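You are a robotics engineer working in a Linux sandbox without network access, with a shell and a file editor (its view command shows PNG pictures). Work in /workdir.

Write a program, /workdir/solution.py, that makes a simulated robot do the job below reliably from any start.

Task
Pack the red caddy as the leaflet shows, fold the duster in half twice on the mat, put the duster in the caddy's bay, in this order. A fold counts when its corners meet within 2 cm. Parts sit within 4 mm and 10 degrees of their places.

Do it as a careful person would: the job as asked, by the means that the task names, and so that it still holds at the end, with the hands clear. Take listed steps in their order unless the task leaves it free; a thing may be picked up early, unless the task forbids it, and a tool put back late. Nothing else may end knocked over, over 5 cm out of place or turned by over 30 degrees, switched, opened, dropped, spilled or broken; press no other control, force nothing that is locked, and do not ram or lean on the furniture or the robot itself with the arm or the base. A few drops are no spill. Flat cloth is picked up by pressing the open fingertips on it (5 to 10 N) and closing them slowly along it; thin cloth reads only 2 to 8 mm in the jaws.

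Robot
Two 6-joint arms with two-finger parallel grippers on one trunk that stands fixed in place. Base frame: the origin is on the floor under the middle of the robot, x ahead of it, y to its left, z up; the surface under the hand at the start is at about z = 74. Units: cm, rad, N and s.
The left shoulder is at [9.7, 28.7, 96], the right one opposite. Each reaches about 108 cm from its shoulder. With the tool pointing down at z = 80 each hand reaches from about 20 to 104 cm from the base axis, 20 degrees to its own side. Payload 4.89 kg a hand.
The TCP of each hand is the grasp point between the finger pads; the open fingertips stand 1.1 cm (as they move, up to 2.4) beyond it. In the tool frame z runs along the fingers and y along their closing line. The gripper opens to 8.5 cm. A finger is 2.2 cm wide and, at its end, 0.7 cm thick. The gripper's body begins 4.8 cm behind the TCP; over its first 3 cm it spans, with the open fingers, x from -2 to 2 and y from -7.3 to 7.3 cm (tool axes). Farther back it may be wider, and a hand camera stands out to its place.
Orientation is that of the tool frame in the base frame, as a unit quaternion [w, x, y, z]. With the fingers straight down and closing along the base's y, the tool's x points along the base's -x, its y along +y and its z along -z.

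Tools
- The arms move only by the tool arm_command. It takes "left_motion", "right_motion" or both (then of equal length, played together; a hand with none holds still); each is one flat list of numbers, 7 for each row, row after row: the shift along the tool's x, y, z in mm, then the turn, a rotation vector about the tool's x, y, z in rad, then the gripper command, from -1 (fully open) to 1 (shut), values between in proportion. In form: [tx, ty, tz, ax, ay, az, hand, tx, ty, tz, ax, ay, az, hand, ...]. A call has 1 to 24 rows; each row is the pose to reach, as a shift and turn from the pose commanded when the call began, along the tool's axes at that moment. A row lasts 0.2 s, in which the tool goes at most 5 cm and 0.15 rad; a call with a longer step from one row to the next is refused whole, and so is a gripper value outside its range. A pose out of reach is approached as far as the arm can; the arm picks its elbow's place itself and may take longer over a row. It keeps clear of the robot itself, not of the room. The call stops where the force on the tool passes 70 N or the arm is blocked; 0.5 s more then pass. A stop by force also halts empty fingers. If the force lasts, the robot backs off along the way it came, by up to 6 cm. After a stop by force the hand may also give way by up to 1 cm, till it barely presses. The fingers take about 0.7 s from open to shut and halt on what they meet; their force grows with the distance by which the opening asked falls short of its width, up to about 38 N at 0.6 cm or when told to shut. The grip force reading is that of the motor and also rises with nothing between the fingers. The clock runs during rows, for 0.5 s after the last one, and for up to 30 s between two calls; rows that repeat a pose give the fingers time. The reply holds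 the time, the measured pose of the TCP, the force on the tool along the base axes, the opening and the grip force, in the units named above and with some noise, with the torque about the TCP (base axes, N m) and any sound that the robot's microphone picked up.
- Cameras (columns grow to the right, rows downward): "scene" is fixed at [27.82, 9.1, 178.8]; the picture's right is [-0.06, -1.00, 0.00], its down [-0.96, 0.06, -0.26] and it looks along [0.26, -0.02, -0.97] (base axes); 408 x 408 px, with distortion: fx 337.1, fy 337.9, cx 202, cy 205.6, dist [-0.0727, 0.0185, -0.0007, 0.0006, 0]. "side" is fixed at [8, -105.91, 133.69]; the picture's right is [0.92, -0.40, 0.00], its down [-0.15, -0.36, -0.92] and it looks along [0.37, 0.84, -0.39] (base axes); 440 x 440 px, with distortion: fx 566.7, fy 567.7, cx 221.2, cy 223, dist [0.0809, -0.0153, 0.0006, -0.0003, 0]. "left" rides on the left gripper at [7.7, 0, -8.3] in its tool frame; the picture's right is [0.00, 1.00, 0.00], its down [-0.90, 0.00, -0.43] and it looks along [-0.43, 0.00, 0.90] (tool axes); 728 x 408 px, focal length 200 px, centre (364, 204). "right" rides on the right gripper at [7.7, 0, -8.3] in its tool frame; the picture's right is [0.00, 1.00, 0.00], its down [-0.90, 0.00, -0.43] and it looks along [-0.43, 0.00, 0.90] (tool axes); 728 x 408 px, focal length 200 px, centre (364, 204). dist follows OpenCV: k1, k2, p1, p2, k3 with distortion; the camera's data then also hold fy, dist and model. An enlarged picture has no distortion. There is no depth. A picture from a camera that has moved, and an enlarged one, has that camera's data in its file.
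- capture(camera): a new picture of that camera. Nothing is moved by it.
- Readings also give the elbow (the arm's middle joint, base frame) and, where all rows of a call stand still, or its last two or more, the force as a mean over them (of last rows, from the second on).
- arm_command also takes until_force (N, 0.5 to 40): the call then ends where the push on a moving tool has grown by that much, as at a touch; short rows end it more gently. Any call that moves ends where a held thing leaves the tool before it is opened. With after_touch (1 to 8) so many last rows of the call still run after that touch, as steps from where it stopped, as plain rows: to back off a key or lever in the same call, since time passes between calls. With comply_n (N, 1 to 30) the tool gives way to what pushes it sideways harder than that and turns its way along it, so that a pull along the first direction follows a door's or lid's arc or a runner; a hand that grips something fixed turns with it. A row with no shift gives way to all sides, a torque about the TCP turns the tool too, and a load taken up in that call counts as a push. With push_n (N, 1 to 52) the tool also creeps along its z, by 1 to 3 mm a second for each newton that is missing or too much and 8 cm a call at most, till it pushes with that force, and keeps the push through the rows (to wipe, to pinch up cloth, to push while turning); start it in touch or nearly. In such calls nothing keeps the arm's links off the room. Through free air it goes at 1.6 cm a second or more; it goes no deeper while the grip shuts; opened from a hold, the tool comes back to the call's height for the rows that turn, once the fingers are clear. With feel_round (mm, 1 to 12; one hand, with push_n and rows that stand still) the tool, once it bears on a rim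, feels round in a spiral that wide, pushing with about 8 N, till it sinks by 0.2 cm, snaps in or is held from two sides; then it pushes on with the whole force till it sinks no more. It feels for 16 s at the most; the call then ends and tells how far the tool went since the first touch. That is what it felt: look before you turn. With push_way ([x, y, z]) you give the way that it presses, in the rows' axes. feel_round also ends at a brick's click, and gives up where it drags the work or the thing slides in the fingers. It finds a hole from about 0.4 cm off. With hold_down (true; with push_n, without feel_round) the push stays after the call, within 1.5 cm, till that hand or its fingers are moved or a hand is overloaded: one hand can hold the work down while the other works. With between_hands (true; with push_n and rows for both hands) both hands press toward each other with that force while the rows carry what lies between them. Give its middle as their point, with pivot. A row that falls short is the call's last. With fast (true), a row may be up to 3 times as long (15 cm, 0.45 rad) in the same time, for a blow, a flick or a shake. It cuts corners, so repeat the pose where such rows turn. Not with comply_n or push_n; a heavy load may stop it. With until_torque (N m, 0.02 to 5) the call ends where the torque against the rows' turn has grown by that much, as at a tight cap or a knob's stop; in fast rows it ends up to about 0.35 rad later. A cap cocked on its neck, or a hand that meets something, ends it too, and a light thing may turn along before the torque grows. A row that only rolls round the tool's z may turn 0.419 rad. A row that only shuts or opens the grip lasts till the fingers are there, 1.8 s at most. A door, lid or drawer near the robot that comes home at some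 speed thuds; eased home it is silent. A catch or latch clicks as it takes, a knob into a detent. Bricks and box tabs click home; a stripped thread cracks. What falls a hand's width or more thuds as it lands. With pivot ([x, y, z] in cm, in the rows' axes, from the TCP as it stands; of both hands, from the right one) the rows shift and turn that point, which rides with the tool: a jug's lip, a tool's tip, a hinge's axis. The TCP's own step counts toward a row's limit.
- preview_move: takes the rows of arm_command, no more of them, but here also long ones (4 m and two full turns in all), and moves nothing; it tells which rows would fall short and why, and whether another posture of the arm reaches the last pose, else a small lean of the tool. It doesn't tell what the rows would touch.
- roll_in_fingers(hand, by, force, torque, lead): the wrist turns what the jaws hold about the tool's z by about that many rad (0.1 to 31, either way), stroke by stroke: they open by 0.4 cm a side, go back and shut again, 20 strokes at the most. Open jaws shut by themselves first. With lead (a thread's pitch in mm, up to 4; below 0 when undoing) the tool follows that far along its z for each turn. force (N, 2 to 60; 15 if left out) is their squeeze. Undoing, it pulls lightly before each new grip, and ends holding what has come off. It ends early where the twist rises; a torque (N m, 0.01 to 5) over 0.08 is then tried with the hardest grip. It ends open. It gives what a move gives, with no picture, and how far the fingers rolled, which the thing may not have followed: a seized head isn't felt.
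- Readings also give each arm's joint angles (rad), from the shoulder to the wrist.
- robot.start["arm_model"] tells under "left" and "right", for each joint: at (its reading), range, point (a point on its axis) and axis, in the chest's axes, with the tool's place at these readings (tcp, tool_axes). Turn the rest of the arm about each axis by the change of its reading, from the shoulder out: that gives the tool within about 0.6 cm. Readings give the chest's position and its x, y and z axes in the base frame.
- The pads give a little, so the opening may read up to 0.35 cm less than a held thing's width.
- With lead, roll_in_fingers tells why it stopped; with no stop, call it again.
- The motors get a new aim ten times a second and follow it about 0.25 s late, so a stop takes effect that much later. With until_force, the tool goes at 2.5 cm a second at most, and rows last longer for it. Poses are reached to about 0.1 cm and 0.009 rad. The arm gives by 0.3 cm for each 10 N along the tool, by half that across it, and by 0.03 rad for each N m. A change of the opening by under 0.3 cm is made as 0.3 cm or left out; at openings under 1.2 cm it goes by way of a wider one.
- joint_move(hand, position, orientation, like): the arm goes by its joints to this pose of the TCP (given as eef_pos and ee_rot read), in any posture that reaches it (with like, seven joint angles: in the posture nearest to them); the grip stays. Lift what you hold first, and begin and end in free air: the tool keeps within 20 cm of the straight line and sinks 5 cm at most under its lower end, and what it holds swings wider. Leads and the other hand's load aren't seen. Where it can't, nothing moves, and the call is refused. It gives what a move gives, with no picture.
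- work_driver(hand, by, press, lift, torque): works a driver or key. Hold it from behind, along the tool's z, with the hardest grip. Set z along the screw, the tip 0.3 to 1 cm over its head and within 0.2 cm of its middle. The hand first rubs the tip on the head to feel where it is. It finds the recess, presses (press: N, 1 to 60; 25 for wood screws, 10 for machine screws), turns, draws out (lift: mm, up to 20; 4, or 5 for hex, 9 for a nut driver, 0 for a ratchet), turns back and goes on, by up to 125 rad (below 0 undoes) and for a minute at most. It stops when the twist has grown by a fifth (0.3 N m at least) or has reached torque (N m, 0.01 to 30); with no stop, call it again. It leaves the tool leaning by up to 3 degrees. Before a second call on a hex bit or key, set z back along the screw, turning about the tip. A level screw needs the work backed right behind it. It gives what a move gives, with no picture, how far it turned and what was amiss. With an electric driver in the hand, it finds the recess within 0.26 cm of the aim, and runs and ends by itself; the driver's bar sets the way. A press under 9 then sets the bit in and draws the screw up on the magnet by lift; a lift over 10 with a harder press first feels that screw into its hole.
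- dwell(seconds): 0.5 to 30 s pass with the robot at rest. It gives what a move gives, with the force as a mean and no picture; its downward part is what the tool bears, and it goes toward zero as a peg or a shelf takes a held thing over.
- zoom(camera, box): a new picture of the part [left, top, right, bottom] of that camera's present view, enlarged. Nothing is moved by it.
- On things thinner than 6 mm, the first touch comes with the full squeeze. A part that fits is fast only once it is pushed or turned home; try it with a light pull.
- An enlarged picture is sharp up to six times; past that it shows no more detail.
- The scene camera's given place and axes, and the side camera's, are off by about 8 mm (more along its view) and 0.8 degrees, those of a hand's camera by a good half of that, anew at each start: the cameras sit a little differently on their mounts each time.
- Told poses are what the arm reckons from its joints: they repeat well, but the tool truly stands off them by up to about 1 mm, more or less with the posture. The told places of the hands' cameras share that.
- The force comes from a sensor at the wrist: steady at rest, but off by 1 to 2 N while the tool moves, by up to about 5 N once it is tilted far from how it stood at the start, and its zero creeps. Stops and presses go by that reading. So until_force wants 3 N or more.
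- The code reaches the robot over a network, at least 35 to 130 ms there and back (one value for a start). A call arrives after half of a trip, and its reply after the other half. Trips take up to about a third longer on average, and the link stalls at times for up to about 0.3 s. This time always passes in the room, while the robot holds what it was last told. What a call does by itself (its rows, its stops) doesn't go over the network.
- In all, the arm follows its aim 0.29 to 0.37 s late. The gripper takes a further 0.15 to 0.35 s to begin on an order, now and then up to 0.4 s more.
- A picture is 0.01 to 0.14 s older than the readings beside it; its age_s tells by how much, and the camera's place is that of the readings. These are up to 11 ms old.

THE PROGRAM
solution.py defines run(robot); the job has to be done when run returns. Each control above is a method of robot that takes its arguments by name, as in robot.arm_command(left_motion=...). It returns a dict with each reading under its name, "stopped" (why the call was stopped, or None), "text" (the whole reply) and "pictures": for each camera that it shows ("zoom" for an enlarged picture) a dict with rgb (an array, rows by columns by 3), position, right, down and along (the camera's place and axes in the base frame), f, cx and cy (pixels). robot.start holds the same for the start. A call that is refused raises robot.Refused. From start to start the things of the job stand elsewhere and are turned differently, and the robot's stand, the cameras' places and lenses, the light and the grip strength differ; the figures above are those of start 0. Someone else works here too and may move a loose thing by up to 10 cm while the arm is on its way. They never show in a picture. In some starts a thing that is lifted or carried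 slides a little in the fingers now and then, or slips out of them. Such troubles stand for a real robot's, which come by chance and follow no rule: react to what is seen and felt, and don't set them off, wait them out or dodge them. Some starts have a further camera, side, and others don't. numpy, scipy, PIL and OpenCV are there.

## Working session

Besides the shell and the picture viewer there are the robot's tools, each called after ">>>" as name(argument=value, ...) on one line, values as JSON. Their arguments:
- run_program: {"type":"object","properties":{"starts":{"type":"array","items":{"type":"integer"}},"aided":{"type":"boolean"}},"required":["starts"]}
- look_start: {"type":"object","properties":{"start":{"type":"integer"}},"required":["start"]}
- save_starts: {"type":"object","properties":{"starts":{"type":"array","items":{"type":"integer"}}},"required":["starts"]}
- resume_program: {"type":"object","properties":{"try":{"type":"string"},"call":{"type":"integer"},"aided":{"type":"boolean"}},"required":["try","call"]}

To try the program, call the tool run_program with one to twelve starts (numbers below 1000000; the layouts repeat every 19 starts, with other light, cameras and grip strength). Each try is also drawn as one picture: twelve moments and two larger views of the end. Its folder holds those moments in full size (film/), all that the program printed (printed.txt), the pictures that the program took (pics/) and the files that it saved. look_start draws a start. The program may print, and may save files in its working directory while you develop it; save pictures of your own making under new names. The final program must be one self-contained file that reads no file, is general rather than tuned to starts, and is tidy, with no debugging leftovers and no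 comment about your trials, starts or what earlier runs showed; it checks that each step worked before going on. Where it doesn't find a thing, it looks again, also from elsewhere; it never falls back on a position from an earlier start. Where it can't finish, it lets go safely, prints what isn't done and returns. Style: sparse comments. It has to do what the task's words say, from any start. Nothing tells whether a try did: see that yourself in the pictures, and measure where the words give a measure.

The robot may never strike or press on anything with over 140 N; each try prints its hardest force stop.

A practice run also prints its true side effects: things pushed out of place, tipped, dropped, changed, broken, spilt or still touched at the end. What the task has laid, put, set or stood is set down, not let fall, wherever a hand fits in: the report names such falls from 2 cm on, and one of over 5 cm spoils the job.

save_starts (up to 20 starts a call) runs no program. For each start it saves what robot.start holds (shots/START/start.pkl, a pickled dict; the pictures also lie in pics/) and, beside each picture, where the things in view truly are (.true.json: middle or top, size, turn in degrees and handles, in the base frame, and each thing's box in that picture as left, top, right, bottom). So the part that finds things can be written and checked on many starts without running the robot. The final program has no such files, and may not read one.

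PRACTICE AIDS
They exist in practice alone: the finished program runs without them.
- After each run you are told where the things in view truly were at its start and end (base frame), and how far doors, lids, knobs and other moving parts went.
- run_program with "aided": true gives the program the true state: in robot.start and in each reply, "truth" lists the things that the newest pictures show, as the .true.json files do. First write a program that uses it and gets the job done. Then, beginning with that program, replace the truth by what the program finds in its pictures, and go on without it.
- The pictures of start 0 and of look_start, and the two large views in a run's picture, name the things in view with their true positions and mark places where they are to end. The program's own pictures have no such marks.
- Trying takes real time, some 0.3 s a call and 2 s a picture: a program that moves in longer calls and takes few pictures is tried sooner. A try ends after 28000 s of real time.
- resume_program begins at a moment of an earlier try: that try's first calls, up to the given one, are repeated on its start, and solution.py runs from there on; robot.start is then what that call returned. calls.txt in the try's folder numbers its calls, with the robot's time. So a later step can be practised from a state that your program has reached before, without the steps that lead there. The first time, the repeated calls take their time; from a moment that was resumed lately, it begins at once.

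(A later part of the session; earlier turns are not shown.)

View /workdir/w/a.png

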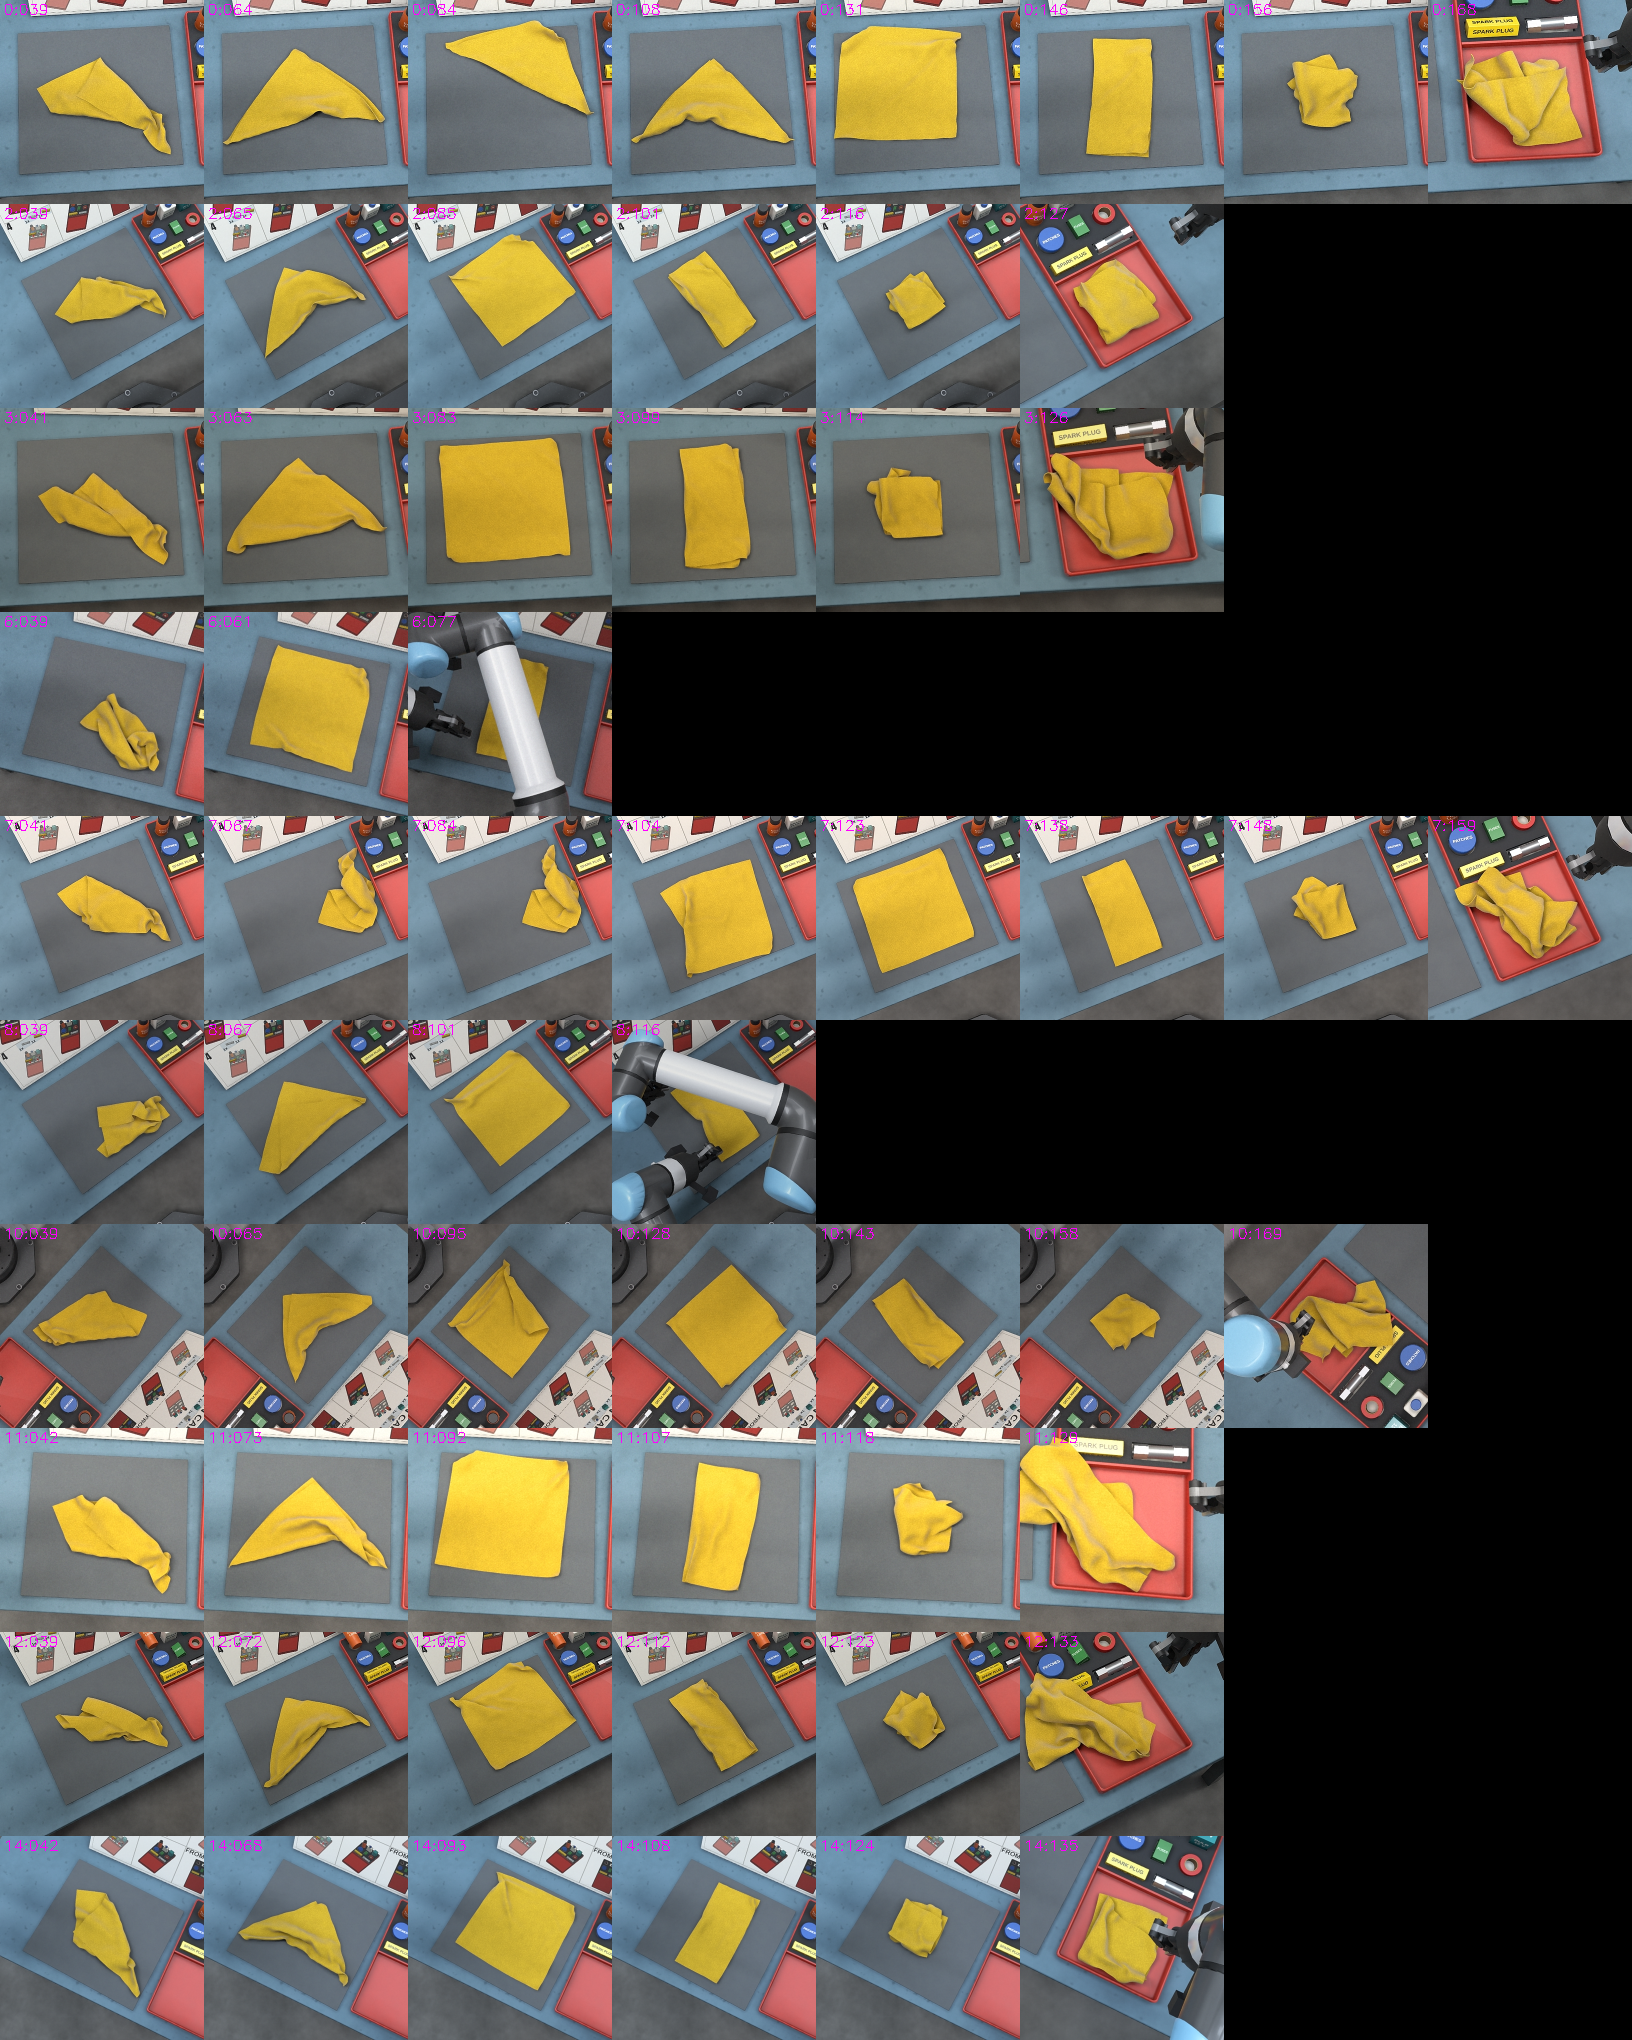

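```bash
cd /workdir; ls; ls src w runs | head -120; wc -l src/*; cat src/motion.py
```

```text
pics
runs
shots
solution.py
src
start0
w
runs:
002_start0
003_start0
004_start0
004_start5
005_start0
006_start0
007_start0
008_start0
009_start0
010_start0
011_start1
011_start2
011_start3
011_start6
011_start7
011_start8
012_start8
013_start0
014_start0
014_start1
014_start10
014_start2
014_start3
014_start6
014_start7
014_start8
015_start0
015_start10
015_start11
015_start12
015_start14
015_start2
015_start3
015_start6
015_start7
015_start8

src:
cloth.py
exp1.py
exp2.py
exp3.py
exp4.py
exp5.py
exp6.py
exp7.py
exp8.py
explib.py
explib2.py
motion.py
things.py
view.py

w:
a.png
b.png
ba.py
common.py
lib.py
m1.png
m2.png
mont.py
sheet.py
t1.py
t2.py
t3.py
tile.py
top.log
  227 src/cloth.py
   29 src/exp1.py
   51 src/exp2.py
   24 src/exp3.py
   38 src/exp4.py
   42 src/exp5.py
   27 src/exp6.py
   30 src/exp7.py
   61 src/exp8.py
  100 src/explib.py
   31 src/explib2.py
  210 src/motion.py
  153 src/things.py
  109 src/view.py
 1132 total
import numpy as np
import cv2
from scipy.optimize import least_squares
from scipy.spatial.transform import Rotation

UP = np.array([0.0, 0.0, 1.0])
FULL_OPEN = 8.5
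ARM_LENGTH, WRIST_OFFSET, WRIST_LINK, WRIST_TO_TCP = 81.7, 13.4, 10.0, 24.2


class Failed(Exception):
    pass


def unit(v):
    v = np.asarray(v, float)
    return v / max(np.linalg.norm(v), 1e-9)


def norm(v):
    return float(np.linalg.norm(v))


def at(xy, z):
    return np.array([xy[0], xy[1], z], float)


def heading(angle):
    return np.array([np.cos(angle), np.sin(angle), 0.0])


def bearing(v):
    return float(np.arctan2(v[1], v[0]))


def wrap(angle, period=2 * np.pi):
    return (angle + period / 2) % period - period / 2


def turn(rotvec):
    return Rotation.from_rotvec(rotvec).as_matrix()


def rotvec(matrix):
    return Rotation.from_matrix(matrix).as_rotvec()


def tool_down(yaw, lean=0.0):
    """Tool axes with the fingers down; lean > 0 swings them away from the camera's side."""
    return turn(UP * yaw) @ turn([0, -lean, 0]) @ np.diag([-1.0, 1.0, -1.0])


def tip_length(opening):
    """How far the fingertips stand beyond the TCP."""
    return np.sqrt(5.715 ** 2 - (opening / 2 - 0.5) ** 2) - 3.28


class Arm:
    def __init__(self, rig, name):
        self.rig, self.name = rig, name
        self.width = FULL_OPEN
        self.side = 1 if name == 'left' else -1
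        joints = np.array(rig.reply['arm_model'][name]['point'], float)
        self.shoulder = joints[0] + rig.reply['chest position']
        self.sync()

    def read(self, key):
        return np.array(self.rig.reply[f'{self.name}_{key}'], float)

    def measured(self):
        w, x, y, z = self.read('ee_rot')
        return self.read('eef_pos'), Rotation.from_quat([x, y, z, w]).as_matrix()

    def sync(self):
        self.pos, self.rot = self.measured()

    @property
    def opening(self):
        return float(self.read('opening'))

    def radial(self, pos):
        """Bearing of the arm's plane when the wrist is over pos."""
        out = (pos - self.shoulder)[:2]
        return bearing(out) + self.side * np.arcsin(min(1, WRIST_OFFSET / norm(out)))

    def slack(self, pos, rot):
        """Reach to spare at this tool pose."""
        wrist = pos - WRIST_TO_TCP * rot[:, 2]
        across = heading(self.radial(wrist) + np.pi / 2)
        span = wrist - WRIST_LINK * unit(np.cross(rot[:, 2], across)) - self.shoulder
        return ARM_LENGTH - norm(span - across * (span @ across))

    def within_reach(self, pos, rot, spare=2.0):
        pos = np.array(pos, float)
        for _ in range(80):
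            if self.slack(pos, rot) >= spare:
                break
            pos -= at(unit((pos - self.shoulder)[:2]), 0)
        return pos

    def roll(self, pos, rot):
        """Turn of the wrist's last joint from its middle."""
        wrist = pos - WRIST_TO_TCP * rot[:, 2]
        link = unit(np.cross(rot[:, 2], heading(self.radial(wrist) + np.pi / 2)))
        return float(np.arctan2(link @ rot[:, 1], -link @ rot[:, 0]))

    def leaning(self, tip, rot, spare=2.0):
        """The pose that holds the shut fingertips at `tip`, leaned outward as far as the reach asks."""
        axis = heading(self.radial(tip) - np.pi / 2)
        for lean in np.arange(0, 1.2, 0.04):
            leaned = turn(axis * lean) @ rot
            pos = tip - leaned[:, 2] * tip_length(0)
            if self.slack(pos, leaned) >= spare:
                break
        return dict(pos=pos, rot=leaned)

    def hull(self, pos, rot):
        """Balls (x, y, z, radius) that cover the hand, its camera, the wrist and the forearm."""
        x, y, z = rot.T
        wrist = pos - WRIST_TO_TCP * z
        across = heading(self.radial(wrist) + np.pi / 2)
        knee = wrist - WRIST_LINK * unit(np.cross(z, across))
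        cuff = knee + self.side * WRIST_OFFSET * across
        span = cuff - self.shoulder
        rise = np.sqrt(max(41 ** 2 - span @ span / 4, 0))
        elbow = self.shoulder + span * 0.52 + rise * unit(np.cross(span, across))
        rods = [(pos + 1.5 * z, pos - 4 * z, 2.0), (pos - 7 * z - 3.5 * y, pos - 7 * z + 3.5 * y, 2.7),
                (pos - 9 * z, wrist - 2 * z, 4.4), (pos + 7.7 * x - 9.5 * z, pos + 4 * x - 13 * z, 2.7),
                (wrist, knee, 4.5), (knee, cuff, 5.5), (cuff, elbow, 5.5)]
        return np.array([[*(a + (b - a) * t), radius] for a, b, radius in rods
                         for t in np.linspace(0, 1, int(norm(b - a) / radius) + 2)])

    def rows(self, poses):
        out = []
        for pos, rot, width in poses:
            out += [*(10 * self.rot.T @ (pos - self.pos)), *rotvec(self.rot.T @ rot),
                    np.clip(1 - 2 * width / FULL_OPEN, -1, 1)]
        return [round(float(v), 5) for v in out]

    def line(self, pos=None, rot=None, width=None, step=4.5, count=None, start=None):
        p0, r0, w0 = start or (self.pos, self.rot, self.width)
        p1 = p0 if pos is None else np.asarray(pos, float)
        r1 = r0 if rot is None else rot
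        w1 = w0 if width is None else width
        roll = 0.0
        if norm(rotvec(r0.T @ r1)) > 1.5:
            roll = self.roll(p1, r1) - self.roll(p0, r0)
        swing = rotvec(r0.T @ r1 @ turn(-UP * roll))
        count = max(count or 1, int(np.ceil(max(norm(p1 - p0) / step, (norm(swing) + abs(roll)) / 0.145))))
        return [(p0 + (p1 - p0) * t, r0 @ turn(swing * t) @ turn(UP * roll * t), w0 + (w1 - w0) * t)
                for t in np.arange(1, count + 1) / count]

    def play(self, poses, **options):
        return self.rig.play({self: poses}, **options)

    def path(self, *legs):
        poses = []
        for leg in legs:
            poses += self.line(**leg, start=poses[-1] if poses else None)
        return poses

    def follow(self, *legs, **options):
        return self.play(self.path(*legs), **options)

    def move(self, pos=None, rot=None, width=None, step=4.5, count=None, hold=0, **options):
        poses = self.line(pos, rot, width, step, count)
        return self.play(poses + poses[-1:] * hold, **options)


class Rig:
    def __init__(self, robot):
        self.robot = robot
        self.reply = robot.start
        self.left, self.right = Arm(self, 'left'), Arm(self, 'right')

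    def clearance(self, left, right):
        a, b = self.left.hull(*left[:2]), self.right.hull(*right[:2])
        return float((np.linalg.norm(a[:, None, :3] - b[:, :3], axis=2) - a[:, None, 3] - b[:, 3]).min())

    def in_step(self, legs):
        """Poses for several arms that pass each of their legs at the same time."""
        plans = {arm: [] for arm in legs}
        for stage in zip(*legs.values()):
            starts = [poses[-1] if poses else None for poses in plans.values()]
            count = max(len(arm.line(**leg, start=start)) for arm, leg, start in zip(legs, stage, starts))
            for arm, leg, start in zip(legs, stage, starts):
                plans[arm] += arm.line(**{**leg, 'count': count}, start=start)
        return plans

    def together(self, legs, **options):
        return self.play(self.in_step(legs), **options)

    def play(self, plans, **options):
        length = max(map(len, plans.values()))
        plans = {arm: poses + poses[-1:] * (length - len(poses)) for arm, poses in plans.items()}
        for first in range(0, length, 24):
            chunk = {arm: poses[first:first + 24] for arm, poses in plans.items()}
            motions = {f'{arm.name}_motion': arm.rows(poses) for arm, poses in chunk.items()}
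            self.reply = self.robot.arm_command(**motions, **options)
            stopped = self.reply['stopped']
            for arm, poses in chunk.items():
                arm.pos, arm.rot, arm.width = poses[-1]
                if norm(arm.read('eef_pos') - arm.pos) > 0.8 and norm(arm.read('contact_force')) < 10:
                    stopped = stopped or 'short of its aim'
            if stopped or 'push_n' in options:
                for arm in chunk:
                    arm.sync()
            if stopped:
                return stopped
        return None
```

```bash
cd /workdir; cat src/view.py src/things.py
```

```text
class View:
    """A picture with its camera; `fix` is a small turn and shift in the camera's own axes."""

    def __init__(self, picture, fix=np.zeros(6)):
        self.picture, self.rgb = picture, picture['rgb']
        axes = np.array([picture['right'], picture['down'], picture['along']], float).T
        self.axes = axes @ turn(fix[:3])
        self.origin = np.array(picture['position'], float) + axes @ fix[3:]
        self.focal = np.array([picture['f'], picture.get('fy', picture['f'])])
        self.centre = np.array([picture['cx'], picture['cy']]) - 0.5
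        self.dist = np.array(picture.get('dist', np.zeros(5)), float)
        self.size = np.array(self.rgb.shape[1::-1])

    def distort(self, p):
        k1, k2, p1, p2, k3 = self.dist
        x, y = p[..., 0], p[..., 1]
        r2 = np.minimum(x * x + y * y, 2.0)
        gain = 1 + r2 * (k1 + r2 * (k2 + r2 * k3))
        return np.stack([x * gain + 2 * p1 * x * y + p2 * (r2 + 2 * x * x),
                         y * gain + p1 * (r2 + 2 * y * y) + 2 * p2 * x * y], -1)

    def project(self, points):
        local = (np.asarray(points, float) - self.origin) @ self.axes
        p = local[..., :2] / np.maximum(local[..., 2:], 1e-3)
        return (self.distort(p) if self.dist.any() else p) * self.focal + self.centre

    def rays(self, pixels):
        seen = p = (np.asarray(pixels, float) - self.centre) / self.focal
        for _ in range(5 if self.dist.any() else 0):
            p = p + seen - self.distort(p)
        return np.concatenate([p, np.ones_like(p[..., :1])], -1) @ self.axes.T

    def on_level(self, pixels, z):
        rays = self.rays(pixels)
        return self.origin + rays * ((z - self.origin[2]) / np.minimum(rays[..., 2:], -1e-3))


def crossings(field, where):
    """Sub-pixel places, within the mask `where`, at which the field passes through zero."""
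    out = []
    for dx, dy in ((1, 0), (0, 1)):
        h, w = field.shape[0] - dy, field.shape[1] - dx
        a, b = field[:h, :w], field[dy:, dx:]
        ys, xs = np.nonzero((a * b < 0) & where[:h, :w])
        t = a[ys, xs] / (a[ys, xs] - b[ys, xs])
        out.append(np.c_[xs + t * dx, ys + t * dy])
    return np.vstack(out)


def outside(points, size):
    """Signed distance from a rectangle (two sizes) or a circle (one size) about the origin."""
    if len(size) == 1:
        return np.linalg.norm(points, axis=-1) - size[0] / 2
    q = np.abs(points) - np.array(size) / 2
    return np.linalg.norm(np.maximum(q, 0), axis=-1) + np.minimum(q.max(-1), 0)


class Camera:
    def __init__(self, rig, name, arm=None):
        self.rig, self.name, self.arm = rig, name, arm
        self.first = rig.robot.start['pictures'].get(name) or rig.robot.capture(camera=name)['pictures'][name]
        self.fix = np.zeros(6)
        if arm:
            pos, rot = arm.measured()
            self.mount = {key: rot.T @ self.first[key] for key in ('right', 'down', 'along')}
            self.offset = rot.T @ (self.first['position'] - pos)

    def present(self):
        picture = dict(self.first)
        if self.arm:
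            pos, rot = self.arm.measured()
            picture.update({key: rot @ axis for key, axis in self.mount.items()}, position=pos + rot @ self.offset)
        return View(picture, self.fix)

    def whole(self):
        return View(self.rig.robot.capture(camera=self.name)['pictures'][self.name], self.fix)

    def close_up(self, points):
        """An enlarged picture that holds these points."""
        view = self.present()
        pixels = np.clip(view.project(points), 0, view.size)
        low, high = pixels.min(0), pixels.max(0)
        share = max(((high - low) / view.size).max(), 1 / 6)
        if share > 0.9:
            return self.whole()
        half = view.size * share / 2
        middle = np.clip((low + high) / 2, half, view.size - half)
        box = [int(round(v)) for v in (*(middle - half), *(middle + half))]
        return View(self.rig.robot.zoom(camera=self.name, box=box)['pictures']['zoom'], self.fix)


def place(pose, points):
    """From the flat frame (x, y, yaw) of a thing to the base frame."""
    points = np.array(points, float)
    c, s = np.cos(pose[2]), np.sin(pose[2])
    points[..., :2] = points[..., :2] @ np.array([[c, s], [-s, c]]) + pose[:2]
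    return points


def local(pose, points):
    c, s = np.cos(pose[2]), np.sin(pose[2])
    return (np.asarray(points, float)[..., :2] - pose[:2]) @ np.array([[c, -s], [s, c]])


def block(centre, half, low, high):
    return np.array([[centre[0] + a * half[0], centre[1] + b * half[1], z]
                     for a in (-1, 1) for b in (-1, 1) for z in (low, high)], float)


# Heights over the table and places in the caddy's frame: x toward its far end, y to its left.
MAT_TOP, POCKET_FLOOR, FOAM_TOP, RIM_TOP, BAY_FLOOR = 0.5, 1.4, 2.35, 2.6, 0.3
MAT_SIZE, CADDY_SIZE, BAY_SIZE, BAY_PLACE = (33.0, 36.0), (36.0, 20.0), (18.0, 19.2), (-8.6, 0.0)
TABLE = 74.0


class Part:
    def __init__(self, name, size, height, pocket, grip_height, closing):
        self.name, self.size, self.height, self.pocket = name, size, height, np.array(pocket)
        self.pocket_size = tuple(s + 0.22 for s in size)
        self.grip_height, self.closing = grip_height, closing
        self.width = size[0] if len(size) == 1 else size[closing]


PARTS = [
    Part('bulb carton', (3.6, 3.6), 5.6, (14.59, -6.22), 3.0, 1),
    Part('brake fluid bottle', (2.8, 4.4), 7.8, (14.55, 0.0), 3.4, 1),
    Part('chain lube can', (3.5,), 9.8, (14.51, 6.21), 5.0, 1),
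    Part('tape roll', (4.2,), 1.9, (8.57, -6.26), 0.75, 1),
    Part('fuse carton', (4.0, 2.6), 2.2, (8.54, -0.25), 0.85, 1),
    Part('patch tin', (5.0,), 2.4, (8.51, 6.06), 0.9, 1),
    Part('box spanner', (2.3, 7.6), 2.0, (2.95, -4.9), 0.65, 0),
    Part('spark plug carton', (2.2, 8.0), 2.2, (2.9, 4.62), 0.85, 0),
]


def pocket_edges(view, caddy, parts):
    """Pixels on the outlines of the white pocket floors."""
    grey = view.rgb.min(2).astype(float)
    grid = np.stack(np.meshgrid(np.arange(view.size[0]), np.arange(view.size[1])), -1)
    flat = local(caddy, view.on_level(grid, TABLE + (POCKET_FLOOR + FOAM_TOP) / 2))
    found = []
    for part in parts:
        away = outside(flat - part.pocket, part.pocket_size)
        core, near = away < -0.6, away < 0.9
        if core.sum() < 12:
            continue
        white, black = np.percentile(grey[core], 60), np.percentile(grey[near], 15)
        if white < black + 50:
            continue
        count, labels = cv2.connectedComponents((grey > 0.45 * (white + black)).astype(np.uint8))
        votes = np.bincount(labels[core], minlength=count)
        votes[0] = 0
        blob = cv2.dilate((labels == votes.argmax()).astype(np.uint8), np.ones((3, 3), np.uint8)) > 0
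        pixels = crossings(grey - 0.45 * (white + black), blob & (away < 2.0))
        if len(pixels) > 12:
            found.append((part, pixels[::max(1, len(pixels) // 70)]))
    return found


def pocket_misfit(view, caddy, edges):
    return np.concatenate([
        np.maximum(*[outside(local(caddy, view.on_level(pixels, TABLE + z)) - part.pocket, part.pocket_size)
                     for z in (POCKET_FLOOR, FOAM_TOP)]) for part, pixels in edges])


FIX_SPREAD = np.array([0.01, 0.01, 0.01, 0.5, 0.5, 1.0])


def calibrate_on_pockets(pictures, caddy):
    state = np.r_[caddy, np.zeros(6)]
    for scale in (0.3, 0.04):
        edges = [pocket_edges(View(p, state[3:]), state[:3], PARTS) for p in pictures]

        def misfit(x):
            return np.concatenate([pocket_misfit(View(p, x[3:]), x[:3], e) for p, e in zip(pictures, edges) if e]
                                  + [0.03 * x[3:] / FIX_SPREAD])
        result = least_squares(misfit, state, loss='soft_l1', f_scale=scale)
        state = result.x
    return state[:3], state[3:], np.percentile(np.abs(result.fun), 75)


def fit_caddy(view, caddy, parts):
    for scale in (0.3, 0.04):
        edges = pocket_edges(view, caddy, parts)
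        if not edges:
            return None
        result = least_squares(lambda x: pocket_misfit(view, x, edges), caddy, loss='soft_l1', f_scale=scale)
        caddy = result.x
    return caddy, np.percentile(np.abs(result.fun), 75)


def sample(image, pixels):
    pixels = np.asarray(pixels, np.float32)
    flat = pixels.reshape(-1, pixels.shape[-2], 2)
    values = cv2.remap(image, flat[..., 0], flat[..., 1], cv2.INTER_LINEAR, borderMode=cv2.BORDER_REPLICATE)
    return values.reshape(pixels.shape[:-1] + image.shape[2:])


def in_picture(view, pixels, margin=2):
    return ((pixels > margin) & (pixels < view.size - 1 - margin)).all(-1)


def blueness(rgb):
    rgb = rgb.astype(np.float32) + 8
    return (rgb[..., 2] - rgb[..., 0]) / (rgb[..., 2] + rgb[..., 0])


def mat_edges(view, mat, search):
    """Per side of the mat: its outward normal, the height of the edge seen, and pixels on that edge."""
    blue = cv2.GaussianBlur(blueness(view.rgb), (0, 0), 0.8)
    pitch = 0.45 * norm(view.origin - at(mat, TABLE)) / view.focal[0]
    steps = np.arange(-search - 17 * pitch, search + 17 * pitch, pitch)
    found = []
    for axis, sign in ((0, 1), (0, -1), (1, 1), (1, -1)):
        out = np.eye(2)[axis] * sign
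        z = TABLE + (0 if local(mat, view.origin) @ out > MAT_SIZE[axis] / 2 else MAT_TOP)
        lines = np.zeros((40, len(steps), 3)) + [0, 0, z]
        lines[..., axis] = sign * (MAT_SIZE[axis] / 2 + steps)
        lines[..., 1 - axis] = np.linspace(-0.46, 0.46, 40)[:, None] * MAT_SIZE[1 - axis]
        pixels = view.project(place(mat, lines))
        profile = sample(blue, pixels)
        rise = np.where(in_picture(view, pixels[:, 8:]) & in_picture(view, pixels[:, :-8]) & (profile[:, :-8] > -0.08),
                        profile[:, 8:] - profile[:, :-8], 0)[:, 12:-12]
        points = []
        for row, k in enumerate(rise.argmax(1) + 16):
            inner, outer = profile[row, k - 10:k - 5].mean(), profile[row, k + 6:k + 11].mean()
            if 0.06 < outer - inner < 0.3 and inner > -0.08 and rise[row].max() > 0.04:
                share = np.clip((outer - profile[row, k - 5:k + 6]) / (outer - inner), 0, 1).sum()
                points.append([np.interp(k - 5.5 + share, np.arange(len(steps)), pixels[row, :, i]) for i in (0, 1)])
        if len(points) > 5:
            found.append((out, z, np.array(points)))
    return found


def mat_misfit(view, mat, edges):
    return np.concatenate([local(mat, view.on_level(pixels, z)) @ out - np.abs(out) @ MAT_SIZE / 2
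                           for out, z, pixels in edges])


def fit_mat(view, mat):
    for search in (3.0, 1.0, 0.4):
        edges = mat_edges(view, mat, search)
        if len(edges) < 3:
            return None
        mat = least_squares(lambda x: mat_misfit(view, x, edges), mat, loss='cauchy', f_scale=search / 6).x
    return mat


def calibrate_on_mat(pictures, mat):
    fix = np.zeros(6)
    for search in (3.5, 1.2, 0.4):
        edges = [mat_edges(View(p, fix), mat, search) for p in pictures]
        if sum(map(len, edges)) < 3:
            return None

        def misfit(x):
            return np.concatenate([mat_misfit(View(p, x), mat, e) for p, e in zip(pictures, edges) if e]
                                  + [0.07 * x / FIX_SPREAD])
        fix = least_squares(misfit, fix, loss='cauchy', f_scale=search / 4).x
    return fix
```

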